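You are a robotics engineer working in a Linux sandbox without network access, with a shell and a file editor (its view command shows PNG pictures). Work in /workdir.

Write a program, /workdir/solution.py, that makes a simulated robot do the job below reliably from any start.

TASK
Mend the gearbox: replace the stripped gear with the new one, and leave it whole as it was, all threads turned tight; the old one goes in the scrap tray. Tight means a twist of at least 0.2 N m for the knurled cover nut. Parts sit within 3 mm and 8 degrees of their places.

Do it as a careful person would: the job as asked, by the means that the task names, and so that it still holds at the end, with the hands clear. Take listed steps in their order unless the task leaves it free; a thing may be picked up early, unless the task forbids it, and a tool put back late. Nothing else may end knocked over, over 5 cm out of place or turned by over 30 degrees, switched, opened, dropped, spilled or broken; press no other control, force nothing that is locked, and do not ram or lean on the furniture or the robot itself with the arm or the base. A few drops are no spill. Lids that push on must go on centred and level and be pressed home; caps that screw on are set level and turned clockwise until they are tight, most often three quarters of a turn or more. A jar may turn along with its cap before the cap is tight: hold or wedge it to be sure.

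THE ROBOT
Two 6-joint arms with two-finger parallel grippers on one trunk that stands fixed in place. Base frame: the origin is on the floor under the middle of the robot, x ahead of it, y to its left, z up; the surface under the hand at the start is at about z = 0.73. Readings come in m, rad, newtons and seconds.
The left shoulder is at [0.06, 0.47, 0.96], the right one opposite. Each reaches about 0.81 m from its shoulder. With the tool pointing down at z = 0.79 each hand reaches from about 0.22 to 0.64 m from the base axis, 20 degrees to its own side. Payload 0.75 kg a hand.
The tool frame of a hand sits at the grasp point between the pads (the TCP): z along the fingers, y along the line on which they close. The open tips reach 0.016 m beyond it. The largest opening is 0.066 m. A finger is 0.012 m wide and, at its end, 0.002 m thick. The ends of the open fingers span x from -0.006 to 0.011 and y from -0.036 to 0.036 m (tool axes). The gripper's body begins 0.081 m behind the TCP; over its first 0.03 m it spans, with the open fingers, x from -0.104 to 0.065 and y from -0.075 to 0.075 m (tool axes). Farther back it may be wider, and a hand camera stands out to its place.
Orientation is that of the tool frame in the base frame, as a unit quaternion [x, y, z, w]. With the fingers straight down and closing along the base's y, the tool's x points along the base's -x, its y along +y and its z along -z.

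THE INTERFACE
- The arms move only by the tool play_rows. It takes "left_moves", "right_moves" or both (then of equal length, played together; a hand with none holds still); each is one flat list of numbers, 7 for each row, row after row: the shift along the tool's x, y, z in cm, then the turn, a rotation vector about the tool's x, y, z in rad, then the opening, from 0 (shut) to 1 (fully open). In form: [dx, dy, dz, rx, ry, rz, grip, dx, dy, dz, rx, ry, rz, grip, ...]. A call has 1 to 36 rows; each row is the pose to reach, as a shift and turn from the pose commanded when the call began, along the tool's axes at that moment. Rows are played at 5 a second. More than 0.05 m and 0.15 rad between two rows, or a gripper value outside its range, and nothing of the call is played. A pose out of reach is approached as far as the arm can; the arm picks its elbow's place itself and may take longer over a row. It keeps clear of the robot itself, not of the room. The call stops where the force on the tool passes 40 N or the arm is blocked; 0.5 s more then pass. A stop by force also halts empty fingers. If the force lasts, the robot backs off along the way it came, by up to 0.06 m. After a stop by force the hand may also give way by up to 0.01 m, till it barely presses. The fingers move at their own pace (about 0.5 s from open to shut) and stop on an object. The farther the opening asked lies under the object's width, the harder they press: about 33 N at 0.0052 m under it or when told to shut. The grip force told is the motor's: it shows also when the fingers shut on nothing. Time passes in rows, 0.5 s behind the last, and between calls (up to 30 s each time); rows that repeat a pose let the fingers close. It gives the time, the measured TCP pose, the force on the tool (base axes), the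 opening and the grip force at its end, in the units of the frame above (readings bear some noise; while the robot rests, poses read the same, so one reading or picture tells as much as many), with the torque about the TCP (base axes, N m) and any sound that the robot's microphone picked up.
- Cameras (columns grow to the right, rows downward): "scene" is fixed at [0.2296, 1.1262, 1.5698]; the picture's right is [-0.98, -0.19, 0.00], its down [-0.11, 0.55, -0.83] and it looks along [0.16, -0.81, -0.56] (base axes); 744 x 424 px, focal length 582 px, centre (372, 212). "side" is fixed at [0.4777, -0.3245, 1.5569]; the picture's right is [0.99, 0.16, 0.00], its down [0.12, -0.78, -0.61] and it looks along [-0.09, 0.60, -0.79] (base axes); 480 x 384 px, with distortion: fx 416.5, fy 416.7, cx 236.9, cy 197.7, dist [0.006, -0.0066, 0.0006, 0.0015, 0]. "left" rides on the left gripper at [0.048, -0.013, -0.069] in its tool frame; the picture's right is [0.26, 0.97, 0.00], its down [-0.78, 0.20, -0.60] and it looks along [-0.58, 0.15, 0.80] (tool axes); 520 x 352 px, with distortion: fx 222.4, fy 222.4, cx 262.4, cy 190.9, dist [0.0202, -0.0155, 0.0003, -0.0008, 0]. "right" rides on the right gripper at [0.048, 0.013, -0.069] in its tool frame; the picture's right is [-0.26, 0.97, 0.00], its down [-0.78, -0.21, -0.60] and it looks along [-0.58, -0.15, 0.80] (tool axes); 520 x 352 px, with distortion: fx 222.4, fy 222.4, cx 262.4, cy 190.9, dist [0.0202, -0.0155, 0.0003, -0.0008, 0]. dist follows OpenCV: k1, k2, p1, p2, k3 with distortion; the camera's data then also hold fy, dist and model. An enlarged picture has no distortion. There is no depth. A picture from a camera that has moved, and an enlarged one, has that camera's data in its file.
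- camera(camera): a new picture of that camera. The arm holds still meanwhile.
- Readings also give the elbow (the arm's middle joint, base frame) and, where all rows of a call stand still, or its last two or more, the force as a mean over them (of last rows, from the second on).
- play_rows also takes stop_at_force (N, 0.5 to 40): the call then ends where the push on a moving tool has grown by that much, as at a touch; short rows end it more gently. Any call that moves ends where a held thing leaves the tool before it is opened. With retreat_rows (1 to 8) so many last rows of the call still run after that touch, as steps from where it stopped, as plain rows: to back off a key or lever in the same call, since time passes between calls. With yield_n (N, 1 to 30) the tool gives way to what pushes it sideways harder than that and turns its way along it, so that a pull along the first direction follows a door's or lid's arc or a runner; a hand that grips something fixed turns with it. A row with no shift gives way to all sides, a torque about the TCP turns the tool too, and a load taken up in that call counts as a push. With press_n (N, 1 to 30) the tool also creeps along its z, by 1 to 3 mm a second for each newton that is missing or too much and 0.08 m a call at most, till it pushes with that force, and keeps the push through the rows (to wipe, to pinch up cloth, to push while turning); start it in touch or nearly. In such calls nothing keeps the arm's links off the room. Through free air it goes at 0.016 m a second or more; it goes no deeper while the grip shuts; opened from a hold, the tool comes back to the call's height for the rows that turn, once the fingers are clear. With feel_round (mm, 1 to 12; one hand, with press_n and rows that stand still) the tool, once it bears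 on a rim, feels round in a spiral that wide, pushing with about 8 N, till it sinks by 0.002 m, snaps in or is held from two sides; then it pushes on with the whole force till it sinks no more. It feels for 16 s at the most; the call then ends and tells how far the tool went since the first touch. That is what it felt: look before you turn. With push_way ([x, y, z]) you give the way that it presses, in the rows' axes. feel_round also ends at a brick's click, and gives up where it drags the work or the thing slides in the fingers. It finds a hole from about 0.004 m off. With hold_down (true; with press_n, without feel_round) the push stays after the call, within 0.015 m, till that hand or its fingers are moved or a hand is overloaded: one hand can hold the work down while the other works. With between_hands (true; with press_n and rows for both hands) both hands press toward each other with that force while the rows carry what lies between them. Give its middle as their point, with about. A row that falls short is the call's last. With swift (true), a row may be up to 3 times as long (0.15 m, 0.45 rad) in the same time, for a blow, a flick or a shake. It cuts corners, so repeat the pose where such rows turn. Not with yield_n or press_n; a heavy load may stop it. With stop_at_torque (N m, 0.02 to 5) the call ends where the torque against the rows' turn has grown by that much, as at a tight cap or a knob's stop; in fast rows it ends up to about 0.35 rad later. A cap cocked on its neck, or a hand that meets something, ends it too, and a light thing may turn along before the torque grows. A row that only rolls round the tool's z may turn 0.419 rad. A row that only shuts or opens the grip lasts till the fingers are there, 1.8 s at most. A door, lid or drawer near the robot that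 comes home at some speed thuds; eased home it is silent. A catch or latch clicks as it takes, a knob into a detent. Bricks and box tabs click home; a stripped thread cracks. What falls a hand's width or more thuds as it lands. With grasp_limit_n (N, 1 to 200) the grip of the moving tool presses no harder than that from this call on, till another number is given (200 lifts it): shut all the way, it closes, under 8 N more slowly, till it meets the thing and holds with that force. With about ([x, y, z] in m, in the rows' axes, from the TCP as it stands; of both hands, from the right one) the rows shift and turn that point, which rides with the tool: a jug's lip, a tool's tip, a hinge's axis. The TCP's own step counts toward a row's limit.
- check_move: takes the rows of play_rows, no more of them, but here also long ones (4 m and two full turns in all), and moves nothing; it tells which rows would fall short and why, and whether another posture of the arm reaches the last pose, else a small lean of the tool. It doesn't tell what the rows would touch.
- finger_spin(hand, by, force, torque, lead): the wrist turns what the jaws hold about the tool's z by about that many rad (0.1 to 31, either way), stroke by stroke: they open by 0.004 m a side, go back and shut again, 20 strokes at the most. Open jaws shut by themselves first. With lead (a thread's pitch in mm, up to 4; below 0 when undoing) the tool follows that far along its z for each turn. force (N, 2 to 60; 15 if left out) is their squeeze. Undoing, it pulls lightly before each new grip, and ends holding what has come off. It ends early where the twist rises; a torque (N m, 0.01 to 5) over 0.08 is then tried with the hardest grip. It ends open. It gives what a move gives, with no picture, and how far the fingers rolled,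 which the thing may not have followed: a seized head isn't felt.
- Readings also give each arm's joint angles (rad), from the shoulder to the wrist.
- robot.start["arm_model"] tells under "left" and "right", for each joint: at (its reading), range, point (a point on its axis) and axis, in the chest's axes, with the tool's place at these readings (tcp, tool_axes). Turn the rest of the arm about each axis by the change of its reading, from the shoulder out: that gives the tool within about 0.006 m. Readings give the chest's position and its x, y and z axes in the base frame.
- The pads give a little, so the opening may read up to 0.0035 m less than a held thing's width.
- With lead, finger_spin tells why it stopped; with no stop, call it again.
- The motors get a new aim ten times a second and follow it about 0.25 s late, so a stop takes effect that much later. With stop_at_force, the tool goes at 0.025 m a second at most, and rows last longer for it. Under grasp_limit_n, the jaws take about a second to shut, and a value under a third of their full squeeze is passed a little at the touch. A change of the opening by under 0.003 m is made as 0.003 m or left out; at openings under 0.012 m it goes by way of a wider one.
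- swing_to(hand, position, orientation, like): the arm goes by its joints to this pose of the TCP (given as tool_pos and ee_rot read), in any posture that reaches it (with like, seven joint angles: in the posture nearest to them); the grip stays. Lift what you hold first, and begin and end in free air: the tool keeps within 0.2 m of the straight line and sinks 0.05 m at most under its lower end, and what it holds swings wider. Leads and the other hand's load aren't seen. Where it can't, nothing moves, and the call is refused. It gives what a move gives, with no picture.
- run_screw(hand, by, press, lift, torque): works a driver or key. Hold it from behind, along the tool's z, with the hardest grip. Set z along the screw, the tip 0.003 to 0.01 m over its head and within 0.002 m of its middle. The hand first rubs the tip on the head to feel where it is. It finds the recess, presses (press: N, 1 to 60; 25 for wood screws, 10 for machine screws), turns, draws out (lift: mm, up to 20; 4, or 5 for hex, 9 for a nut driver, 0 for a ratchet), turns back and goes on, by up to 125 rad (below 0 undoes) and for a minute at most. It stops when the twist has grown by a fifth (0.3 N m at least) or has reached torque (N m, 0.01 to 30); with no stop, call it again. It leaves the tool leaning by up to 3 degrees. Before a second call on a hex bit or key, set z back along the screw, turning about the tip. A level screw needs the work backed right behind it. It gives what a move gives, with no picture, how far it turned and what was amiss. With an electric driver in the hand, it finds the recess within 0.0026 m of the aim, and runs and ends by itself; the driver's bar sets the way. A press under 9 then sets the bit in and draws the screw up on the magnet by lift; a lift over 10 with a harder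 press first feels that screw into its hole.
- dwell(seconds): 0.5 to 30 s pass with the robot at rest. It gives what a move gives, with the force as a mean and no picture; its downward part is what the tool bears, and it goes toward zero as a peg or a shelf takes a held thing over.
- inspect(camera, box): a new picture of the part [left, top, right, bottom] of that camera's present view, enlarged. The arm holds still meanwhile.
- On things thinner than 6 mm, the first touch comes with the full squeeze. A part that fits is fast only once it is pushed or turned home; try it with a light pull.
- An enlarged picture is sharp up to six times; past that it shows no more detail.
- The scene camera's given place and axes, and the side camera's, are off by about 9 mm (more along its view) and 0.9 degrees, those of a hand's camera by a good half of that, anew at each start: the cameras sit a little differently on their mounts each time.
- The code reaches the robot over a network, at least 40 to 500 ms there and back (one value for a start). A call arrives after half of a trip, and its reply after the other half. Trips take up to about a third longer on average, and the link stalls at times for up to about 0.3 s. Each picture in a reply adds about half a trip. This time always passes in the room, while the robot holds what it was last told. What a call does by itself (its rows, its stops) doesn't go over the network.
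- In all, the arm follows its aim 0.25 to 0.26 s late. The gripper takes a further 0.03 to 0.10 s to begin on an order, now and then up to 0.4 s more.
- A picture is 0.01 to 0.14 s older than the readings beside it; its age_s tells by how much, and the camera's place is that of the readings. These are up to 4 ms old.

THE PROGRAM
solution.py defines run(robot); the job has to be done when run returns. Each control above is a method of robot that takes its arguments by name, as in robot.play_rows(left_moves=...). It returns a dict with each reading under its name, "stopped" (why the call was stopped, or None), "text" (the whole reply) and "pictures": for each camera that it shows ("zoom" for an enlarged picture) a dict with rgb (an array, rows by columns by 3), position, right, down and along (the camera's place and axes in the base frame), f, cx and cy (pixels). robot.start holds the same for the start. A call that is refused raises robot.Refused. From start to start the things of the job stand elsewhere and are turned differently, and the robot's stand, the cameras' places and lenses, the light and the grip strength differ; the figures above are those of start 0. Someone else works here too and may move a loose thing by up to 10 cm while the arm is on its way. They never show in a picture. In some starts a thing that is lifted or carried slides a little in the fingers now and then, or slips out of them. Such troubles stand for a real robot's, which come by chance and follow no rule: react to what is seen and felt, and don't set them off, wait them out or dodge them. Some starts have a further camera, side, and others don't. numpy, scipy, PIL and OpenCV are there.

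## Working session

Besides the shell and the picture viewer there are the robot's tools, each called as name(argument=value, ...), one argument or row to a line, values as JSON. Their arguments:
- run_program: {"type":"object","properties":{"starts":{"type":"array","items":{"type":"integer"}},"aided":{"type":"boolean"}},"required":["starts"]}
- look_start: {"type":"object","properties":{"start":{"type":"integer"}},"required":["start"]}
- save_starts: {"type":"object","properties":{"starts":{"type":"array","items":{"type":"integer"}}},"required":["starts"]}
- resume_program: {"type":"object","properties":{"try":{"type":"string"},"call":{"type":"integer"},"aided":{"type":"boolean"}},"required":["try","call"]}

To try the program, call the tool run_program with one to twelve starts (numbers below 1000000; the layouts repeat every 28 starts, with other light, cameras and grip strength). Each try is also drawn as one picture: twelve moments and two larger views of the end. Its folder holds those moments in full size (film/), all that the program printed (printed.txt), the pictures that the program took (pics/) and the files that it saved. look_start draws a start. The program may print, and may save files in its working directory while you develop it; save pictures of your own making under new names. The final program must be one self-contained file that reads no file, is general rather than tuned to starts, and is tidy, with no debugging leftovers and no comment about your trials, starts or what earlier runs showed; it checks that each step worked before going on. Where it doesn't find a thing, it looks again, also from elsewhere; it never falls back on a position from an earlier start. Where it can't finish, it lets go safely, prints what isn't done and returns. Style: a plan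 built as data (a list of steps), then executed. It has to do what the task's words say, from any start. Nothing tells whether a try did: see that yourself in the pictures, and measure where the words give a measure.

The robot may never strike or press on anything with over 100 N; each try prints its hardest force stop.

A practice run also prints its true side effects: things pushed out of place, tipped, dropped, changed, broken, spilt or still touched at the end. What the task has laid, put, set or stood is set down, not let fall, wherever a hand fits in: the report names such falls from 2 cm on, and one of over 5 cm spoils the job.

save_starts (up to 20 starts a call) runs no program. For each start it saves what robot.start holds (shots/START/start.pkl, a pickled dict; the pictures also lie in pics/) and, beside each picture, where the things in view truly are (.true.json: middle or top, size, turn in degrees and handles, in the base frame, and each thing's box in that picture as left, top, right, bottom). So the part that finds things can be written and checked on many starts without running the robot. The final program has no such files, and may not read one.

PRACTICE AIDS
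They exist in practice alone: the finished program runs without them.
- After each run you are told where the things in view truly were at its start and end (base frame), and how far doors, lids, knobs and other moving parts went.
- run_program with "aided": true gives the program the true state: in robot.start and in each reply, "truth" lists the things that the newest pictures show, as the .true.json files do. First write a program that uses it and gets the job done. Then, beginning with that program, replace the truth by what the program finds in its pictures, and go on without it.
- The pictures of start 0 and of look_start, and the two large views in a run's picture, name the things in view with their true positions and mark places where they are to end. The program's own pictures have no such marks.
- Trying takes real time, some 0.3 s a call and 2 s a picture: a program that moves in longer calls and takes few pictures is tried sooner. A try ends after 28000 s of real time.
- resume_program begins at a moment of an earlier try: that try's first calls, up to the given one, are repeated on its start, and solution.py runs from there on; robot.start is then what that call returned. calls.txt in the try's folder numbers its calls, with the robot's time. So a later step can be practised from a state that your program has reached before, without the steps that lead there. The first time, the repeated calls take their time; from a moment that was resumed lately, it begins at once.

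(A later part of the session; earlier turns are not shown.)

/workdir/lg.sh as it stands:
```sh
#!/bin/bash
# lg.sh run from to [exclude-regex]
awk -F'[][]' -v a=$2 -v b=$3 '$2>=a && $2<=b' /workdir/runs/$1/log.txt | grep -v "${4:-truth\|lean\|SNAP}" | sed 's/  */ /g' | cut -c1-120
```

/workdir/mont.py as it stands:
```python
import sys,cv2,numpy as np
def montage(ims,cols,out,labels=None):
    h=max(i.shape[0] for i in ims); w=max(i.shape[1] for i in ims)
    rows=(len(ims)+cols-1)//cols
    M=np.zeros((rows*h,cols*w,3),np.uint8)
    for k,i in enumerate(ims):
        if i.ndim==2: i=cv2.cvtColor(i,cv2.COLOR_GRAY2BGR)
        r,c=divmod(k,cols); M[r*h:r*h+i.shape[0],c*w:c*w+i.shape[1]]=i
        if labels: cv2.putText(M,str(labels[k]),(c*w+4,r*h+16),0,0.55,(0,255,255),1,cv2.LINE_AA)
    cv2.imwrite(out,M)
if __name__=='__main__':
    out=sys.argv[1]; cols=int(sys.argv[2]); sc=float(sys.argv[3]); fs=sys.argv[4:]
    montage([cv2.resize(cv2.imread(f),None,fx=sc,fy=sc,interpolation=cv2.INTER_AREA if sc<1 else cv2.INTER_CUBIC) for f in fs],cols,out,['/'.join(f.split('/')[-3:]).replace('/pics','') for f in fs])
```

run_program(
  starts=[63,65,66,67,68,70,71,73,74,76,77,78],
  aided=true,
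)

```text
start 63: the program ran to its end; ended at 1030 s after 537 calls; force stops 0; side effects: none; picture: runs/022_start63/film.png
truly, at the start (base frame, m): gearbox housing middle [0.411, 0.13, 0.783], turned -114.0 degrees; gear cover middle [0.411, 0.13, 0.81], turned -114.0 degrees; motor pinion middle [0.426, 0.163, 0.792], turned -114.0 degrees; new gear middle [0.487, -0.018, 0.755], turned -66.0 degrees; output gear middle [0.396, 0.097, 0.792], turned -114.0 degrees; knurled cover nut middle [0.411, 0.13, 0.821], turned -114.0 degrees; stripped gear middle [0.411, 0.13, 0.792], turned -114.0 degrees; scrap top [0.475, -0.131, 0.746], turned -93.0 degrees; scrap tray middle [0.475, -0.131, 0.753], turned -93.0 degrees; grey project board middle [0.478, 0.119, 0.736], turned -93.0 degrees; servo horn pack middle [0.52, 0.62, 0.738], turned -12.0 degrees
truly, at the end (base frame, m): gearbox housing middle [0.411, 0.131, 0.783], turned -117.0 degrees; gear cover middle [0.411, 0.13, 0.81], turned -117.0 degrees; motor pinion middle [0.427, 0.163, 0.792], turned -116.0 degrees; new gear middle [0.411, 0.13, 0.792], turned -42.0 degrees; output gear middle [0.395, 0.098, 0.792], turned -95.0 degrees; knurled cover nut middle [0.411, 0.131, 0.821], turned -129.0 degrees; stripped gear middle [0.477, -0.131, 0.759], turned 67.0 degrees; scrap top [0.475, -0.131, 0.746], turned -93.0 degrees; servo horn pack middle [0.52, 0.62, 0.738], turned -12.0 degrees
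truly, parts that move: brown mailer right inner wall turns from 90 (shut) to 0 (open) degrees: 0 at the start, 0 to 0 on the way, 0 at the end; brown mailer right wall top turns from 90 (shut) to 0 (open) degrees: 0 at the start, 0 to 0 on the way, 0 at the end; brown mailer right outer wall turns from 90 (shut) to 0 (open) degrees: -0 at the start, -0 to -0 on the way, -0 at the end; brown mailer right front ear turns from 90 (shut) to 0 (open) degrees: -0 at the start, -0 to -0 on the way, -0 at the end
[537] The gearbox is mended.

start 65: the program ran to its end; ended at 995 s after 489 calls; force stops 0; side effects: none; picture: runs/022_start65/film.png
truly, at the start (base frame, m): gearbox housing middle [0.382, 0.111, 0.783], turned -44.0 degrees; gear cover middle [0.382, 0.111, 0.81], turned -44.0 degrees; motor pinion middle [0.356, 0.136, 0.792], turned -44.0 degrees; new gear middle [0.365, -0.045, 0.755], turned 47.0 degrees; output gear middle [0.408, 0.086, 0.792], turned -44.0 degrees; knurled cover nut middle [0.382, 0.111, 0.821], turned -44.0 degrees; stripped gear middle [0.382, 0.111, 0.792], turned -44.0 degrees; scrap top [0.431, -0.168, 0.746], turned -90.0 degrees; grey project board middle [0.423, 0.082, 0.736], turned -90.0 degrees; scrap tray middle [0.431, -0.168, 0.753], turned -90.0 degrees; servo horn pack middle [0.47, 0.57, 0.738], turned -12.0 degrees
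truly, at the end (base frame, m): gearbox housing middle [0.381, 0.112, 0.783], turned -44.0 degrees; gear cover middle [0.382, 0.112, 0.81], turned -44.0 degrees; motor pinion middle [0.355, 0.136, 0.792], turned -44.0 degrees; new gear middle [0.381, 0.112, 0.792], turned -58.0 degrees; output gear middle [0.407, 0.087, 0.792], turned -21.0 degrees; knurled cover nut middle [0.381, 0.112, 0.821], turned -168.0 degrees; stripped gear middle [0.431, -0.167, 0.759], turned 7.0 degrees; scrap top [0.431, -0.168, 0.746], turned -90.0 degrees; servo horn pack middle [0.47, 0.57, 0.738], turned -12.0 degrees; scrap tray middle [0.431, -0.168, 0.753], turned -90.0 degrees; brown mailer right inner wall middle [0.397, 0.666, 0.731], turned to 0.0 degrees (shut 90.0, open 0.0); brown mailer right wall top middle [0.397, 0.7, 0.731], turned to 0.0 degrees (shut 90.0, open 0.0)
truly, parts that move: brown mailer right inner wall turns from 90 (shut) to 0 (open) degrees: 0 at the start, 0 to 0 on the way, 0 at the end; brown mailer right wall top turns from 90 (shut) to 0 (open) degrees: 0 at the start, 0 to 0 on the way, 0 at the end; brown mailer right outer wall turns from 90 (shut) to 0 (open) degrees: -0 at the start, -0 to -0 on the way, -0 at the end; brown mailer right front ear turns from 90 (shut) to 0 (open) degrees: -0 at the start, -0 to -0 on the way, -0 at the end
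[489] The gearbox is mended.

start 66: the program ran to its end; ended at 961 s after 500 calls; force stops 0; side effects: none; picture: runs/022_start66/film.png
truly, at the start (base frame, m): gearbox housing middle [0.41, 0.145, 0.783], turned -133.0 degrees; gear cover middle [0.41, 0.145, 0.81], turned -133.0 degrees; motor pinion middle [0.435, 0.171, 0.792], turned -133.0 degrees; new gear middle [0.312, -0.027, 0.755], turned 74.0 degrees; output gear middle [0.386, 0.118, 0.792], turned -133.0 degrees; knurled cover nut middle [0.41, 0.145, 0.821], turned -133.0 degrees; stripped gear middle [0.41, 0.145, 0.792], turned -133.0 degrees; scrap top [0.321, -0.122, 0.746], turned -93.0 degrees; scrap tray middle [0.321, -0.122, 0.753], turned -93.0 degrees; grey project board middle [0.345, 0.092, 0.736], turned -93.0 degrees; gearbox leaflet middle [0.684, 0.161, 0.863], turned -99.0 degrees
truly, at the end (base frame, m): gearbox housing middle [0.411, 0.144, 0.783], turned -133.0 degrees; gear cover middle [0.411, 0.144, 0.81], turned -133.0 degrees; motor pinion middle [0.436, 0.17, 0.792], turned -103.0 degrees; new gear middle [0.412, 0.144, 0.792], turned 63.0 degrees; output gear middle [0.387, 0.117, 0.792], turned -124.0 degrees; knurled cover nut middle [0.411, 0.144, 0.821], turned -124.0 degrees; stripped gear middle [0.329, -0.119, 0.759], turned -54.0 degrees; scrap top [0.322, -0.122, 0.746], turned -93.0 degrees; servo horn pack middle [0.37, 0.62, 0.738], turned -12.0 degrees; red plug middle [0.484, -0.56, 0.735], turned 90.0 degrees; yellow plug middle [0.476, -0.616, 0.735], turned 90.0 degrees; scrap tray middle [0.322, -0.122, 0.753], turned -93.0 degrees; brown mailer right inner wall middle [0.297, 0.716, 0.731], turned to 0.0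 degrees (shut 90.0, open 0.0); blue plug middle [0.467, -0.672, 0.735], turned 90.0 degrees; boxed gyro board middle [0.45, 0.685, 0.738], turned -96.0 degrees
truly, parts that move: brown mailer right inner wall turns from 90 (shut) to 0 (open) degrees: 0 at the start, 0 to 0 on the way, 0 at the end; brown mailer right wall top turns from 90 (shut) to 0 (open) degrees: 0 at the start, 0 to 0 on the way, 0 at the end
[500] The gearbox is mended.

start 67: the program ran to its end; ended at 1245 s after 542 calls; force stops 0; side effects: none; picture: runs/022_start67/film.png
truly, at the start (base frame, m): gearbox housing middle [0.353, 0.141, 0.783], turned -133.0 degrees; gear cover middle [0.353, 0.141, 0.81], turned -133.0 degrees; motor pinion middle [0.377, 0.168, 0.792], turned -133.0 degrees; new gear middle [0.35, 0.012, 0.755], turned -140.0 degrees; output gear middle [0.329, 0.115, 0.792], turned -133.0 degrees; knurled cover nut middle [0.353, 0.141, 0.821], turned -133.0 degrees; stripped gear middle [0.353, 0.141, 0.792], turned -133.0 degrees; scrap top [0.332, -0.15, 0.746], turned -89.0 degrees; scrap tray middle [0.332, -0.15, 0.753], turned -89.0 degrees; grey project board middle [0.317, 0.1, 0.736], turned -89.0 degrees; gearbox leaflet middle [0.639, 0.128, 0.863], turned -93.0 degrees; servo horn pack middle [0.37, 0.57, 0.738], turned -12.0 degrees
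truly, at the end (base frame, m): gearbox housing middle [0.354, 0.141, 0.783], turned -133.0 degrees; gear cover middle [0.354, 0.141, 0.81], turned -133.0 degrees; motor pinion middle [0.378, 0.167, 0.792], turned -135.0 degrees; new gear middle [0.354, 0.14, 0.792], turned 139.0 degrees; output gear middle [0.329, 0.114, 0.792], turned -2.0 degrees; knurled cover nut middle [0.354, 0.141, 0.821], turned -165.0 degrees; stripped gear middle [0.333, -0.146, 0.759], turned -141.0 degrees; scrap top [0.332, -0.15, 0.746], turned -89.0 degrees; servo horn pack middle [0.37, 0.57, 0.738], turned -12.0 degrees; brown mailer right inner wall middle [0.297, 0.666, 0.731], turned to 0.0 degrees (shut 90.0, open 0.0); scrap tray middle [0.332, -0.15, 0.753], turned -89.0 degrees; boxed gyro board middle [0.45, 0.635, 0.738], turned -96.0 degrees; red plug middle [0.484, -0.61, 0.735], turned 90.0 degrees; brown mailer right wall top middle [0.297, 0.7, 0.731], turned to 0.0 degrees (shut 90.0, open 0.0); yellow plug middle [0.476, -0.666, 0.735], turned 90.0 degrees; brown mailer right outer wall middle [0.297, 0.735, 0.731], turned to -0.0 degrees (shut 90.0, open 0.0)
truly, parts that move: brown mailer right inner wall turns from 90 (shut) to 0 (open) degrees: 0 at the start, 0 to 0 on the way, 0 at the end; brown mailer right wall top turns from 90 (shut) to 0 (open) degrees: 0 at the start, 0 to 0 on the way, 0 at the end; brown mailer right back ear turns from 90 (shut) to 0 (open) degrees: 0 at the start, 0 to 0 on the way, 0 at the end; brown mailer right outer wall turns from 90 (shut) to 0 (open) degrees: -0 at the start, -0 to -0 on the way, -0 at the end
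[184] Trouble: the left hand stopped: stopped in row 12 (left hand): the held thing left the tool; the commanded pos
[542] The gearbox is mended.

start 68: the program ran to its end; ended at 879 s after 467 calls; force stops 0; side effects: none; picture: runs/022_start68/film.png
truly, at the start (base frame, m): gearbox housing middle [0.329, 0.242, 0.783], turned -86.0 degrees; gear cover middle [0.329, 0.242, 0.81], turned -86.0 degrees; motor pinion middle [0.327, 0.278, 0.792], turned -86.0 degrees; new gear middle [0.322, 0.055, 0.755], turned -55.0 degrees; output gear middle [0.332, 0.206, 0.792], turned -86.0 degrees; knurled cover nut middle [0.329, 0.242, 0.821], turned -86.0 degrees; stripped gear middle [0.329, 0.242, 0.792], turned -86.0 degrees; scrap top [0.355, -0.079, 0.746], turned -90.0 degrees; scrap tray middle [0.355, -0.079, 0.753], turned -90.0 degrees; grey project board middle [0.343, 0.171, 0.736], turned -90.0 degrees; gearbox leaflet middle [0.641, 0.074, 0.863], turned -93.0 degrees; servo horn pack middle [0.37, 0.62, 0.738], turned -12.0 degrees
truly, at the end (base frame, m): gearbox housing middle [0.328, 0.241, 0.783], turned -87.0 degrees; gear cover middle [0.328, 0.241, 0.81], turned -87.0 degrees; motor pinion middle [0.327, 0.277, 0.792], turned -87.0 degrees; new gear middle [0.328, 0.241, 0.792], turned -57.0 degrees; output gear middle [0.33, 0.205, 0.792], turned -104.0 degrees; knurled cover nut middle [0.328, 0.241, 0.821], turned -62.0 degrees; stripped gear middle [0.352, -0.081, 0.759], turned 32.0 degrees; scrap top [0.355, -0.079, 0.746], turned -90.0 degrees; servo horn pack middle [0.37, 0.62, 0.738], turned -12.0 degrees; red plug middle [0.484, -0.56, 0.735], turned 90.0 degrees; grey project board middle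 [0.343, 0.171, 0.736], turned -90.0 degrees; brown mailer right inner wall middle [0.297, 0.716, 0.731], turned to 0.0 degrees (shut 90.0, open 0.0); boxed gyro board middle [0.45, 0.685, 0.738], turned -96.0 degrees
truly, parts that move: brown mailer right inner wall turns from 90 (shut) to 0 (open) degrees: 0 at the start, 0 to 0 on the way, 0 at the end; brown mailer right wall top turns from 90 (shut) to 0 (open) degrees: 0 at the start, 0 to 0 on the way, 0 at the end; brown mailer right back ear turns from 90 (shut) to 0 (open) degrees: 0 at the start, 0 to 0 on the way, 0 at the end; brown mailer right outer wall turns from 90 (shut) to 0 (open) degrees: -0 at the start, -0 to -0 on the way, -0 at the end; brown mailer right lid wing turns from 90 (shut) to 0 (open) degrees: 0 at the start, 0 to 0 on the way, 0 at the end; brown mailer right front ear turns from 90 (shut) to 0 (open) degrees: -0 at the start, -0 to -0 on the way, -0 at the end
[467] The gearbox is mended.

start 70: the program ran to its end; ended at 1031 s after 507 calls; force stops 0; side effects: none; picture: runs/022_start70/film.png
truly, at the start (base frame, m): gearbox housing middle [0.34, 0.108, 0.783], turned -65.0 degrees; gear cover middle [0.34, 0.108, 0.81], turned -65.0 degrees; motor pinion middle [0.325, 0.141, 0.792], turned -65.0 degrees; new gear middle [0.456, 0.108, 0.755], turned 137.0 degrees; output gear middle [0.355, 0.076, 0.792], turned -65.0 degrees; knurled cover nut middle [0.34, 0.108, 0.821], turned -65.0 degrees; stripped gear middle [0.34, 0.108, 0.792], turned -65.0 degrees; scrap top [0.364, -0.131, 0.746], turned -101.0 degrees; scrap tray middle [0.364, -0.131, 0.753], turned -101.0 degrees; grey project board middle [0.401, 0.11, 0.736], turned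 -90.0 degrees
truly, at the end (base frame, m): gearbox housing middle [0.341, 0.107, 0.783], turned -65.0 degrees; gear cover middle [0.341, 0.108, 0.81], turned -65.0 degrees; motor pinion middle [0.326, 0.14, 0.792], turned -72.0 degrees; new gear middle [0.341, 0.107, 0.792], turned -60.0 degrees; output gear middle [0.356, 0.075, 0.792], turned -82.0 degrees; knurled cover nut middle [0.341, 0.107, 0.821], turned -36.0 degrees; stripped gear middle [0.369, -0.126, 0.759], turned -3.0 degrees; scrap top [0.365, -0.132, 0.746], turned -101.0 degrees; servo horn pack middle [0.42, 0.57, 0.738], turned -12.0 degrees; brown mailer right inner wall middle [0.347, 0.666, 0.731], turned to 0.0 degrees (shut 90.0, open 0.0); brown mailer right wall top middle [0.347, 0.7, 0.731], turned to 0.0 degrees (shut 90.0, open 0.0); scrap tray middle [0.365, -0.132, 0.753], turned -101.0 degrees; boxed gyro board middle [0.5, 0.635, 0.738], turned -96.0 degrees; red plug middle [0.534, -0.61, 0.735], turned 90.0 degrees
truly, parts that move: brown mailer right inner wall turns from 90 (shut) to 0 (open) degrees: 0 at the start, 0 to 0 on the way, 0 at the end; brown mailer right wall top turns from 90 (shut) to 0 (open) degrees: 0 at the start, 0 to 0 on the way, 0 at the end; brown mailer right back ear turns from 90 (shut) to 0 (open) degrees: 0 at the start, 0 to 0 on the way, 0 at the end; brown mailer right outer wall turns from 90 (shut) to 0 (open) degrees: -0 at the start, -0 to -0 on the way, -0 at the end; brown mailer right lid wing turns from 90 (shut) to 0 (open) degrees: 0 at the start, 0 to 0 on the way, 0 at the end
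[507] The gearbox is mended.

start 71: the program ran to its end; ended at 1018 s after 503 calls; force stops 0; side effects: none; picture: runs/022_start71/film.png
truly, at the start (base frame, m): gearbox housing middle [0.418, 0.322, 0.783], turned -38.0 degrees; gear cover middle [0.418, 0.322, 0.81], turned -38.0 degrees; motor pinion middle [0.389, 0.344, 0.792], turned -38.0 degrees; new gear middle [0.472, 0.061, 0.755], turned 117.0 degrees; output gear middle [0.446, 0.3, 0.792], turned -38.0 degrees; knurled cover nut middle [0.418, 0.322, 0.821], turned -38.0 degrees; stripped gear middle [0.418, 0.322, 0.792], turned -38.0 degrees; scrap top [0.447, -0.044, 0.746], turned -88.0 degrees; red plug middle [0.584, -0.56, 0.735], turned 90.0 degrees; yellow plug middle [0.576, -0.616, 0.735], turned 90.0 degrees; blue plug middle [0.567, -0.672, 0.735], turned 90.0 degrees; servo horn pack middle [0.47, 0.62, 0.738], turned -12.0 degrees; grey project board middle [0.428, 0.205, 0.736], turned -88.0 degrees
truly, at the end (base frame, m): gearbox housing middle [0.418, 0.322, 0.783], turned -38.0 degrees; gear cover middle [0.419, 0.321, 0.81], turned -38.0 degrees; motor pinion middle [0.39, 0.344, 0.792], turned -38.0 degrees; new gear middle [0.418, 0.322, 0.792], turned -127.0 degrees; output gear middle [0.447, 0.3, 0.792], turned -39.0 degrees; knurled cover nut middle [0.418, 0.322, 0.821], turned 36.0 degrees; stripped gear middle [0.449, -0.047, 0.759], turned -142.0 degrees; scrap top [0.448, -0.045, 0.746], turned -88.0 degrees; grey project board middle [0.429, 0.205, 0.736], turned -88.0 degrees; servo horn pack middle [0.47, 0.62, 0.738], turned -12.0 degrees; brown mailer right inner wall middle [0.397, 0.716, 0.731], turned to 0.0 degrees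 (shut 90.0, open 0.0)
truly, parts that move: brown mailer right inner wall turns from 90 (shut) to 0 (open) degrees: 0 at the start, 0 to 0 on the way, 0 at the end; brown mailer right wall top turns from 90 (shut) to 0 (open) degrees: 0 at the start, 0 to 0 on the way, 0 at the end
[503] The gearbox is mended.

start 73: the program ran to its end; ended at 881 s after 444 calls; force stops 0; side effects: none; picture: runs/022_start73/film.png
truly, at the start (base frame, m): gearbox housing middle [0.449, 0.092, 0.783], turned -121.0 degrees; gear cover middle [0.449, 0.092, 0.81], turned -121.0 degrees; motor pinion middle [0.467, 0.123, 0.792], turned -121.0 degrees; new gear middle [0.354, -0.044, 0.755], turned -86.0 degrees; output gear middle [0.43, 0.061, 0.792], turned -121.0 degrees; knurled cover nut middle [0.449, 0.092, 0.821], turned -121.0 degrees; stripped gear middle [0.449, 0.092, 0.792], turned -121.0 degrees; scrap top [0.416, -0.145, 0.746], turned -86.0 degrees; scrap tray middle [0.416, -0.145, 0.753], turned -86.0 degrees; grey project board middle [0.388, 0.104, 0.736], turned -86.0 degrees; servo horn pack middle [0.42, 0.52, 0.738], turned -12.0 degrees; gearbox leaflet middle [0.744, -0.041, 0.863], turned -103.0 degrees
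truly, at the end (base frame, m): gearbox housing middle [0.449, 0.092, 0.783], turned -121.0 degrees; gear cover middle [0.315, 0.187, 0.746], turned 62.0 degrees; motor pinion middle [0.467, 0.123, 0.792], turned -120.0 degrees; new gear middle [0.449, 0.092, 0.792], turned -92.0 degrees; output gear middle [0.43, 0.061, 0.792], turned -151.0 degrees; knurled cover nut middle [0.406, 0.318, 0.749], turned -73.0 degrees; stripped gear middle [0.417, -0.151, 0.759], turned 105.0 degrees; scrap top [0.417, -0.145, 0.746], turned -86.0 degrees; servo horn pack middle [0.42, 0.52, 0.738], turned -12.0 degrees; brown mailer right inner wall middle [0.347, 0.616, 0.731], turned to 0.0 degrees (shut 90.0, open 0.0); brown mailer right wall top middle [0.347, 0.65, 0.731], turned to 0.0 degrees (shut 90.0, open 0.0); boxed gyro board middle [0.5, 0.585, 0.738], turned -96.0 degrees; brown mailer right outer wall middle [0.347, 0.685, 0.731], turned to -0.0 degrees (shut 90.0, open 0.0); brown mailer right front ear middle [0.26, 0.695, 0.731], turned to -0.0 degrees (shut 90.0, open 0.0); scrap tray middle [0.417, -0.145, 0.753], turned -86.0 degrees; brown mailer right back ear middle [0.434, 0.695, 0.731], turned to 0.0 degrees (shut 90.0, open 0.0)
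truly, parts that move: brown mailer right inner wall turns from 90 (shut) to 0 (open) degrees: 0 at the start, 0 to 0 on the way, 0 at the end; brown mailer right wall top turns from 90 (shut) to 0 (open) degrees: 0 at the start, 0 to 0 on the way, 0 at the end; brown mailer right outer wall turns from 90 (shut) to 0 (open) degrees: -0 at the start, -0 to -0 on the way, -0 at the end; brown mailer right front ear turns from 90 (shut) to 0 (open) degrees: -0 at the start, -0 to -0 on the way, -0 at the end; brown mailer right back ear turns from 90 (shut) to 0 (open) degrees: 0 at the start, 0 to 0 on the way, 0 at the end; brown mailer right lid wing turns from 90 (shut) to 0 (open) degrees: 0 at the start, 0 to 0 on the way, 0 at the end
[172] Trouble: the left hand stopped: stopped in row 8 (left hand): the held thing left the tool; the commanded pose
[354] Trouble: the left hand stopped: stopped in row 9 (left hand): the held thing left the tool; the commanded pose
[377] Trouble: the cover is not where it was
[399] Trouble: the cover is not where it was
[420] Trouble: the cover is not where it was
[441] Trouble: the cover is not where it was
[441] Gave up (the cover is not where it was). Not done: fit the cover; fit the nut; turn the nut tight

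start 74: the program ran to its end; ended at 877 s after 463 calls; force stops 0; side effects: none; picture: runs/022_start74/film.png
truly, at the start (base frame, m): gearbox housing middle [0.421, 0.267, 0.783], turned -128.0 degrees; gear cover middle [0.421, 0.267, 0.81], turned -128.0 degrees; motor pinion middle [0.443, 0.295, 0.792], turned -128.0 degrees; new gear middle [0.449, 0.059, 0.755], turned 15.0 degrees; output gear middle [0.398, 0.239, 0.792], turned -128.0 degrees; knurled cover nut middle [0.421, 0.267, 0.821], turned -128.0 degrees; stripped gear middle [0.421, 0.267, 0.792], turned -128.0 degrees; scrap top [0.354, 0.038, 0.746], turned -3.0 degrees; scrap tray middle [0.354, 0.038, 0.753], turned -3.0 degrees; grey project board middle [0.385, 0.164, 0.736], turned -92.0 degrees; servo horn pack middle [0.42, 0.62, 0.738], turned -12.0 degrees; boxed gyro board middle [0.5, 0.685, 0.738], turned -96.0 degrees; brown mailer right inner wall middle [0.347, 0.716, 0.731], turned to 0.0 degrees (shut 90.0, open 0.0); brown mailer right wall top middle [0.347, 0.75, 0.731], turned to 0.0 degrees (shut 90.0, open 0.0); brown mailer right outer wall middle [0.347, 0.785, 0.731], turned to -0.0 degrees (shut 90.0, open 0.0)
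truly, at the end (base frame, m): gearbox housing middle [0.421, 0.267, 0.783], turned -129.0 degrees; gear cover middle [0.421, 0.267, 0.81], turned -129.0 degrees; motor pinion middle [0.444, 0.295, 0.792], turned -130.0 degrees; new gear middle [0.421, 0.267, 0.792], turned -22.0 degrees; output gear middle [0.399, 0.239, 0.792], turned -151.0 degrees; knurled cover nut middle [0.421, 0.267, 0.821], turned -152.0 degrees; stripped gear middle [0.358, 0.037, 0.759], turned -144.0 degrees; scrap top [0.354, 0.038, 0.746], turned -3.0 degrees; servo horn pack middle [0.42, 0.62, 0.738], turned -12.0 degrees; grey project board middle [0.385, 0.164, 0.736], turned -92.0 degrees; red plug middle [0.534, -0.56, 0.735], turned 90.0 degrees; yellow plug middle [0.526, -0.616, 0.735], turned 90.0 degrees; brown mailer right inner wall middle [0.347, 0.716, 0.731], turned to 0.0 degrees (shut 90.0, open 0.0)
truly, parts that move: brown mailer right inner wall turns from 90 (shut) to 0 (open) degrees: 0 at the start, 0 to 0 on the way, 0 at the end; brown mailer right wall top turns from 90 (shut) to 0 (open) degrees: 0 at the start, 0 to 0 on the way, 0 at the end; brown mailer right outer wall turns from 90 (shut) to 0 (open) degrees: -0 at the start, -0 to -0 on the way, -0 at the end; brown mailer right back ear turns from 90 (shut) to 0 (open) degrees: 0 at the start, 0 to 0 on the way, 0 at the end; brown mailer right lid wing turns from 90 (shut) to 0 (open) degrees: 0 at the start, 0 to 0 on the way, 0 at the end
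[463] The gearbox is mended.

start 76: the program ran to its end; ended at 1208 s after 622 calls; force stops 0; side effects: none; picture: runs/022_start76/film.png
truly, at the start (base frame, m): gearbox housing middle [0.351, 0.11, 0.783], turned -130.0 degrees; gear cover middle [0.351, 0.11, 0.81], turned -130.0 degrees; motor pinion middle [0.374, 0.138, 0.792], turned -130.0 degrees; new gear middle [0.407, -0.018, 0.755], turned 77.0 degrees; output gear middle [0.328, 0.083, 0.792], turned -130.0 degrees; knurled cover nut middle [0.351, 0.11, 0.821], turned -130.0 degrees; stripped gear middle [0.351, 0.11, 0.792], turned -130.0 degrees; scrap top [0.441, -0.127, 0.746], turned -91.0 degrees; scrap tray middle [0.441, -0.127, 0.753], turned -91.0 degrees; grey project board middle [0.388, 0.023, 0.736], turned -90.0 degrees; gearbox leaflet middle [0.728, 0.03, 0.863], turned -92.0 degrees; servo horn pack middle [0.42, 0.52, 0.738], turned -12.0 degrees
truly, at the end (base frame, m): gearbox housing middle [0.351, 0.11, 0.783], turned -131.0 degrees; gear cover middle [0.351, 0.11, 0.81], turned -131.0 degrees; motor pinion middle [0.375, 0.137, 0.792], turned -131.0 degrees; new gear middle [0.351, 0.109, 0.792], turned 19.0 degrees; output gear middle [0.328, 0.082, 0.792], turned -161.0 degrees; knurled cover nut middle [0.351, 0.11, 0.821], turned -122.0 degrees; stripped gear middle [0.442, -0.124, 0.759], turned 67.0 degrees; scrap top [0.441, -0.127, 0.746], turned -91.0 degrees; servo horn pack middle [0.42, 0.52, 0.738], turned -12.0 degrees; brown mailer right inner wall middle [0.347, 0.616, 0.731], turned to 0.0 degrees (shut 90.0, open 0.0); brown mailer right wall top middle [0.347, 0.65, 0.731], turned to 0.0 degrees (shut 90.0, open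 0.0); boxed gyro board middle [0.5, 0.585, 0.738], turned -96.0 degrees; brown mailer right outer wall middle [0.347, 0.685, 0.731], turned to -0.0 degrees (shut 90.0, open 0.0); brown mailer right front ear middle [0.26, 0.695, 0.731], turned to -0.0 degrees (shut 90.0, open 0.0); brown mailer right back ear middle [0.434, 0.695, 0.731], turned to 0.0 degrees (shut 90.0, open 0.0)
truly, parts that move: brown mailer right inner wall turns from 90 (shut) to 0 (open) degrees: 0 at the start, 0 to 0 on the way, 0 at the end; brown mailer right wall top turns from 90 (shut) to 0 (open) degrees: 0 at the start, 0 to 0 on the way, 0 at the end; brown mailer right outer wall turns from 90 (shut) to 0 (open) degrees: -0 at the start, -0 to -0 on the way, -0 at the end; brown mailer right front ear turns from 90 (shut) to 0 (open) degrees: -0 at the start, -0 to -0 on the way, -0 at the end; brown mailer right back ear turns from 90 (shut) to 0 (open) degrees: 0 at the start, 0 to 0 on the way, 0 at the end
[179] Trouble: the left hand stopped: stopped in row 8 (left hand): the held thing left the tool; the commanded pose
[196] Trouble: the left hand stopped: stopped in row 7 (left hand): the held thing left the tool; the commanded pose
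[319] Trouble: the left hand stopped: stopped in row 11 (left hand): the held thing left the tool; the commanded pos
[622] The gearbox is mended.

start 77: the program ran to its end; ended at 1150 s after 548 calls; force stops 0; side effects: none; picture: runs/022_start77/film.png
truly, at the start (base frame, m): gearbox housing middle [0.368, 0.136, 0.783], turned -98.0 degrees; gear cover middle [0.368, 0.136, 0.81], turned -98.0 degrees; motor pinion middle [0.373, 0.172, 0.792], turned -98.0 degrees; new gear middle [0.356, -0.063, 0.755], turned 133.0 degrees; output gear middle [0.362, 0.1, 0.792], turned -98.0 degrees; knurled cover nut middle [0.368, 0.136, 0.821], turned -98.0 degrees; stripped gear middle [0.368, 0.136, 0.792], turned -98.0 degrees; scrap top [0.378, -0.243, 0.746], turned -91.0 degrees; grey project board middle [0.371, 0.007, 0.736], turned -91.0 degrees; scrap tray middle [0.378, -0.243, 0.753], turned -91.0 degrees
truly, at the end (base frame, m): gearbox housing middle [0.366, 0.135, 0.783], turned -101.0 degrees; gear cover middle [0.366, 0.135, 0.81], turned -101.0 degrees; motor pinion middle [0.372, 0.171, 0.792], turned -105.0 degrees; new gear middle [0.366, 0.135, 0.792], turned -157.0 degrees; output gear middle [0.359, 0.1, 0.792], turned -117.0 degrees; knurled cover nut middle [0.366, 0.135, 0.821], turned 89.0 degrees; stripped gear middle [0.375, -0.25, 0.759], turned -134.0 degrees; scrap top [0.379, -0.243, 0.746], turned -91.0 degrees; servo horn pack middle [0.42, 0.52, 0.738], turned -12.0 degrees; scrap tray middle [0.379, -0.243, 0.753], turned -91.0 degrees; brown mailer right inner wall middle [0.347, 0.616, 0.731], turned to 0.0 degrees (shut 90.0, open 0.0); brown mailer right wall top middle [0.347, 0.65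, 0.731], turned to 0.0 degrees (shut 90.0, open 0.0); boxed gyro board middle [0.5, 0.585, 0.738], turned -96.0 degrees; brown mailer right outer wall middle [0.347, 0.685, 0.731], turned to -0.0 degrees (shut 90.0, open 0.0); brown mailer right front ear middle [0.26, 0.695, 0.731], turned to -0.0 degrees (shut 90.0, open 0.0)
truly, parts that move: brown mailer right inner wall turns from 90 (shut) to 0 (open) degrees: 0 at the start, 0 to 0 on the way, 0 at the end; brown mailer right wall top turns from 90 (shut) to 0 (open) degrees: 0 at the start, 0 to 0 on the way, 0 at the end; brown mailer right outer wall turns from 90 (shut) to 0 (open) degrees: -0 at the start, -0 to -0 on the way, -0 at the end; brown mailer right front ear turns from 90 (shut) to 0 (open) degrees: -0 at the start, -0 to -0 on the way, -0 at the end; brown mailer right back ear turns from 90 (shut) to 0 (open) degrees: 0 at the start, 0 to 0 on the way, 0 at the end
[231] Trouble: the stripped gear is not where it was
[321] Trouble: the left hand stopped: stopped in row 7 (left hand): the held thing left the tool; the commanded pose
[548] The gearbox is mended.

start 78: the program ran to its end; ended at 798 s after 397 calls; force stops 0; side effects: none; picture: runs/022_start78/film.png
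truly, at the start (base frame, m): gearbox housing middle [0.402, 0.206, 0.783], turned -89.0 degrees; gear cover middle [0.402, 0.206, 0.81], turned -89.0 degrees; motor pinion middle [0.401, 0.242, 0.792], turned -89.0 degrees; new gear middle [0.382, 0.05, 0.755], turned 79.0 degrees; output gear middle [0.403, 0.17, 0.792], turned -89.0 degrees; knurled cover nut middle [0.402, 0.206, 0.821], turned -89.0 degrees; stripped gear middle [0.402, 0.206, 0.792], turned -89.0 degrees; scrap top [0.33, -0.125, 0.746], turned -92.0 degrees; scrap tray middle [0.33, -0.125, 0.753], turned -92.0 degrees; grey project board middle [0.327, 0.125, 0.736], turned -92.0 degrees; servo horn pack middle [0.37, 0.62, 0.738], turned -12.0 degrees; boxed gyro board middle [0.45, 0.685, 0.738], turned -96.0 degrees; gearbox leaflet middle [0.676, 0.183, 0.863], turned -81.0 degrees; brown mailer right inner wall middle [0.297, 0.716, 0.731], turned to 0.0 degrees (shut 90.0, open 0.0); brown mailer right wall top middle [0.297, 0.75, 0.731], turned to 0.0 degrees (shut 90.0, open 0.0)
truly, at the end (base frame, m): gearbox housing middle [0.402, 0.205, 0.783], turned -89.0 degrees; gear cover middle [0.315, 0.036, 0.746], turned -66.0 degrees; motor pinion middle [0.401, 0.241, 0.792], turned -90.0 degrees; new gear middle [0.402, 0.205, 0.792], turned 60.0 degrees; output gear middle [0.403, 0.169, 0.792], turned -75.0 degrees; knurled cover nut middle [0.388, 0.392, 0.749], turned -66.0 degrees; stripped gear middle [0.329, -0.122, 0.759], turned 95.0 degrees; scrap top [0.33, -0.126, 0.746], turned -92.0 degrees; servo horn pack middle [0.37, 0.62, 0.738], turned -12.0 degrees; red plug middle [0.484, -0.56, 0.735], turned 90.0 degrees; yellow plug middle [0.476, -0.616, 0.735],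 turned 90.0 degrees; scrap tray middle [0.33, -0.126, 0.753], turned -92.0 degrees; brown mailer right inner wall middle [0.297, 0.716, 0.731], turned to 0.0 degrees (shut 90.0, open 0.0); boxed gyro board middle [0.45, 0.685, 0.738], turned -96.0 degrees; grey project board middle [0.328, 0.125, 0.736], turned -92.0 degrees; blue plug middle [0.468, -0.672, 0.735], turned 90.0 degrees
truly, parts that move: brown mailer right inner wall turns from 90 (shut) to 0 (open) degrees: 0 at the start, 0 to 0 on the way, 0 at the end; brown mailer right wall top turns from 90 (shut) to 0 (open) degrees: 0 at the start, 0 to 0 on the way, 0 at the end; brown mailer right back ear turns from 90 (shut) to 0 (open) degrees: 0 at the start, 0 to 0 on the way, 0 at the end; brown mailer right outer wall turns from 90 (shut) to 0 (open) degrees: -0 at the start, -0 to -0 on the way, -0 at the end
[356] Trouble: the cover is not in the fingers as it should be
[362] Trouble: the cover is not in the fingers as it should be
[368] Trouble: the cover is not in the fingers as it should be
[374] Trouble: the cover is not in the fingers as it should be
[380] Trouble: the cover is not in the fingers as it should be
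[380] Gave up (the cover is not in the fingers as it should be). Not done: fit the cover; fit the nut; turn the nut
```

```bash
cd /workdir; ./lg.sh 022_start73 340 380 "lean\|SNAP\|truth.*gear \[\|truth.*tray\|truth.*nut\|truth gearbox" | head -50; ls runs/022_start73/fit_3[5-7]*cover*
```

```text
[340] fit cover q=0.83 [314.8 192.2 742.6] yaw 63.9 tilt 1.3
[344] fit cover q=0.78 [314.5 192.8 741.9] yaw 64.2 tilt 0.3
[347] settled [ 0.1 -0.1 0. ]
[349] settled [ 0.3 0.2 -0.8]
[350] closed 37.1 at [ 2.6 0.1 16.9] tiltxy [0.1 0.1]
[351] carry z 10.0 err [ 0.3 -0.7 -0.7] tilt 0.1 gap 37.1
[352] carry z 20.0 err [-0.1 -0.3 -1.5] tilt 0.1 gap 37.1
[353] fit cover q=0.78 [314.2 192.2 760. ] yaw 64.0 tilt 0.9
[353] grip [ 2.8 0. 17.4] tiltxy [ 0.5 -0.7]
[353] STOP seat [450. 97.3 806. ] yaw -120.6 tilt 0.0
[354] !! {'stopped': 'stopped in row 9 (left hand): the held thing left the tool; the commanded pose is now the measured
[354] PRINT Trouble: the left hand stopped: stopped in row 9 (left hand): the held thing left the tool; the commanded po
[354] truth gear cover [0.315, 0.187, 0.746] 62.0 0 [0.742, 0.75]
[359] fit wide q=0.00 [0. 0. 0.] yaw 0.0 tilt 0.0
[360] fit cover q=0.36 [435.9 104.5 745.6] yaw 59.1 tilt 0.7
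[361] fit cover q=0.28 [472.7 85.5 740.6] yaw 68.1 tilt 0.4
[362] fit cover q=0.22 [ 383.5 -176.3 742.5] yaw 17.0 tilt 0.3
[363] fit cover q=0.32 [406.1 118.1 735.1] yaw 58.9 tilt 0.6
[365] fit wide q=0.00 [0. 0. 0.] yaw 0.0 tilt 0.0
[366] fit cover q=0.29 [448.6 127.9 737.7] yaw 58.7 tilt 0.8
[367] fit cover q=0.24 [ 411.4 -139.4 741.3] yaw 13.1 tilt 0.2
[368] fit cover q=0.20 [395.3 132.1 743. ] yaw 72.9 tilt 0.3
[371] fit wide q=0.00 [0. 0. 0.] yaw 0.0 tilt 0.0
[372] fit cover q=0.21 [ 268.5 -361.2 743.9] yaw 0.5 tilt 0.4
[373] fit cover q=0.46 [471.1 161.9 741.3] yaw 59.8 tilt 0.4
[373] GRASP cover left [473.8 163. 759.5] yaw -120.2 tilt 0.0
[377] fit cover q=0.22 [447. 121.9 741.1] yaw 57.5 tilt 0.0
[377] PRINT Trouble: the cover is not where it was
[377] truth gear cover [0.315, 0.187, 0.746] 62.0 0 [0.742, 0.75]
[380] fit wide q=0.00 [0. 0. 0.] yaw 0.0 tilt 0.0
runs/022_start73/fit_353_cover.jpg
runs/022_start73/fit_360_cover.jpg
runs/022_start73/fit_361_cover.jpg
runs/022_start73/fit_362_cover.jpg
runs/022_start73/fit_363_cover.jpg
runs/022_start73/fit_366_cover.jpg
runs/022_start73/fit_367_cover.jpg
runs/022_start73/fit_368_cover.jpg
runs/022_start73/fit_372_cover.jpg
runs/022_start73/fit_373_cover.jpg
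runs/022_start73/fit_377_cover.jpg
```

```bash
cd /workdir && ./lg.sh 022_start78 338 362 "lean\|SNAP\|truth.*gear \[\|truth.*tray\|truth.*nut\|truth gearbox" | head -40; python3 mont.py v/a.png 3 0.6 runs/022_start78/fit_3[45]*cover*
```

```text
[338] fit housing q=0.71 [399.7 207.8 742.2] yaw -86.3 tilt 0.1
[339] fit output gear q=0.78 [401.8 171.4 778.4] yaw -95.1 tilt 0.4
[339] ==== step 10 fit the cover t None
[339] GRASP cover left [297.7 51.9 759.5] yaw 87.6 tilt 0.0
[343] fit cover q=0.62 [297.1 56.1 742.6] yaw -92.6 tilt 1.6
[347] fit cover q=0.61 [299.4 90.8 741.9] yaw -92.2 tilt 0.1
[348] settled [ 0.3 -0.1 -0.5]
[351] settled [0.6 0.2 0.6]
[352] closed 37.2 at [ 2.3 -0.8 18.2] tiltxy [-0.1 0.1]
[353] carry z 10.0 err [-0.5 -0.1 -2. ] tilt 0.1 gap 37.2
[354] carry z 20.0 err [-0.4 -1.2 -1. ] tilt 0.1 gap 37.2
[355] fit cover q=0.46 [299.9 89.3 761. ] yaw -91.2 tilt 1.5
[356] fit cover q=0.44 [299.9 89.3 761. ] yaw -91.2 tilt 1.2
[356] PRINT Trouble: the cover is not in the fingers as it should be
[356] truth gear cover [0.297, 0.05, 0.765] -95.0 0 [0.761, 0.769]
[356] STOP seat [399.6 207.6 806. ] yaw -86.3 tilt 0.0
[359] fit housing q=0.70 [403.5 202.6 741.4] yaw -86.2 tilt 1.5
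[360] carry z 94.4 err [-1.2 0.3 -0.8] tilt 0.3 gap 37.2
[361] fit cover q=0.40 [401.4 206.2 836.5] yaw -84.9 tilt 1.7
[362] fit cover q=0.39 [402.1 205. 834.8] yaw -85.4 tilt 0.2
[362] PRINT Trouble: the cover is not in the fingers as it should be
[362] truth gear cover [0.404, 0.168, 0.838] -88.0 1 [0.834, 0.843]
[362] STOP seat [402.1 205.4 806. ] yaw -86.2 tilt 0.0
```

View /workdir/v/a.png

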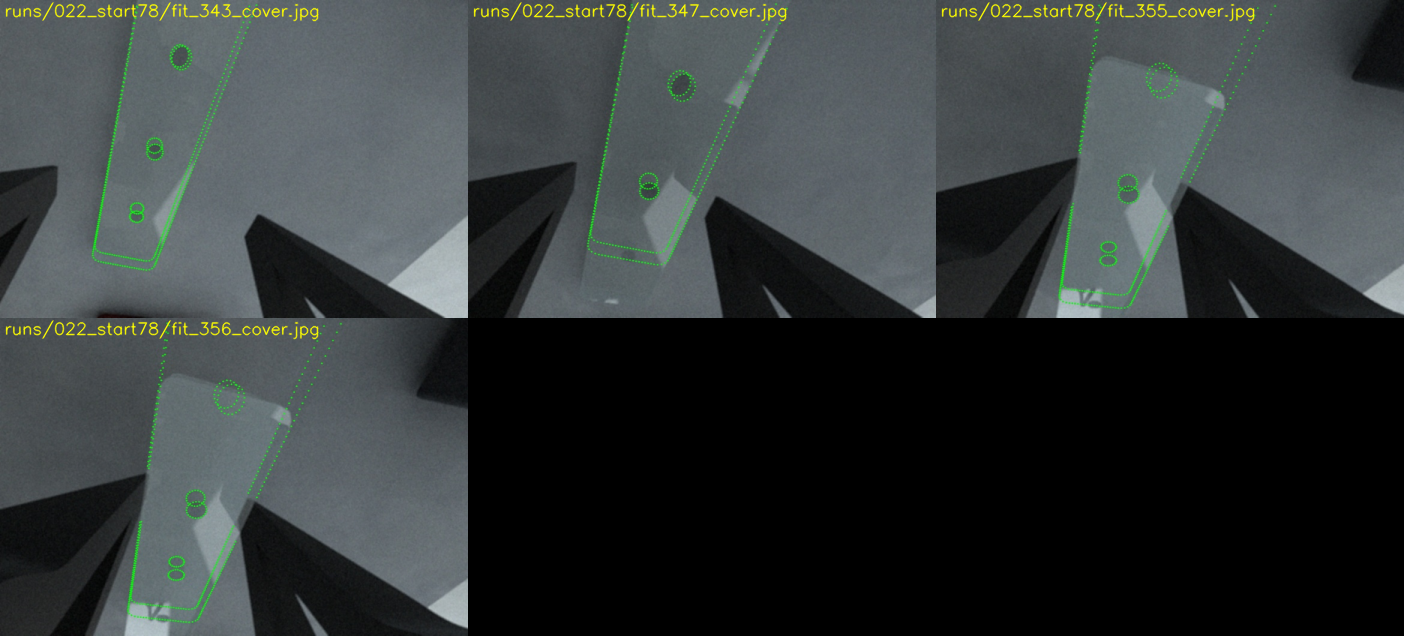

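```bash
cd /workdir && python3 mont.py v/a.png 2 0.85 runs/022_start73/fit_3{59,65,71}_wide.jpg runs/022_start73/fit_373_cover.jpg; for s in 67 76 77 73; do grep -B3 -A0 "PRINT Trouble: the left hand stopped" runs/022_start$s/log.txt | grep "STOP\|carry\|grip \|GRASP" | cut -c1-90| sed "s/^/$s /"; grep -A14 "PRINT Trouble: the left hand stopped" runs/022_start$s/log.txt | grep "fit .* q=0.[6-9]" | cut -c1-90 | head -3; done
```

```text
67 [182]  grip [ 1.5  0.3 35.1] tiltxy [-1.  -0.5]
67 [182] STOP board [463.3 260.6 742. ] yaw -123.1 tilt 0.0
[190]   fit output gear q=0.88 [444.9 237.7 740.8] yaw -7.5 tilt 0.3
76 [177]  carry z 50.1 err [ 0.  -0.  -0.6] tilt 0.1 gap 13.3
76 [178]  carry z 63.3 err [ 0.3 -0.2 -2.6] tilt 0.2 gap 13.3
76 [195]  carry z 49.8 err [-0.1  0.4 -1.6] tilt 0.0 gap 13.3
76 [318]  grip [-3.7  0.1 34.7] tiltxy [ 9.8 -0. ]
76 [318] STOP seat [351.8 112.4 779. ] yaw 111.2 tilt 0.0
[184]   fit housing q=0.73 [351.5 112.7 741.7] yaw -128.9 tilt 0.2
[185]   fit output gear q=0.82 [329.2  85.2 778.4] yaw -121.6 tilt 0.6
[187]   fit housing q=0.75 [351.6 113.5 742.2] yaw -128.9 tilt 0.1
77 [320]  carry z 10.0 err [-0.5  1.4 -0.3] tilt 0.2 gap 12.7
[328]   fit output gear q=0.89 [306.6 271.1 743. ] yaw 1.2 tilt 1.0
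[331]   fit output gear q=0.87 [296.  270.4 742. ] yaw -0.3 tilt 0.7
73 [353]  grip [ 2.8  0.  17.4] tiltxy [ 0.5 -0.7]
73 [353] STOP seat [450.   97.3 806. ] yaw -120.6 tilt 0.0
[177]   fit housing q=0.72 [450.6  96.8 741.2] yaw -120.8 tilt 0.2
[178]   fit output gear q=0.81 [431.6  66.5 778.4] yaw -115.0 tilt 0.4
[180]   fit housing q=0.75 [450.1  97.3 742.9] yaw -120.7 tilt 0.0
```

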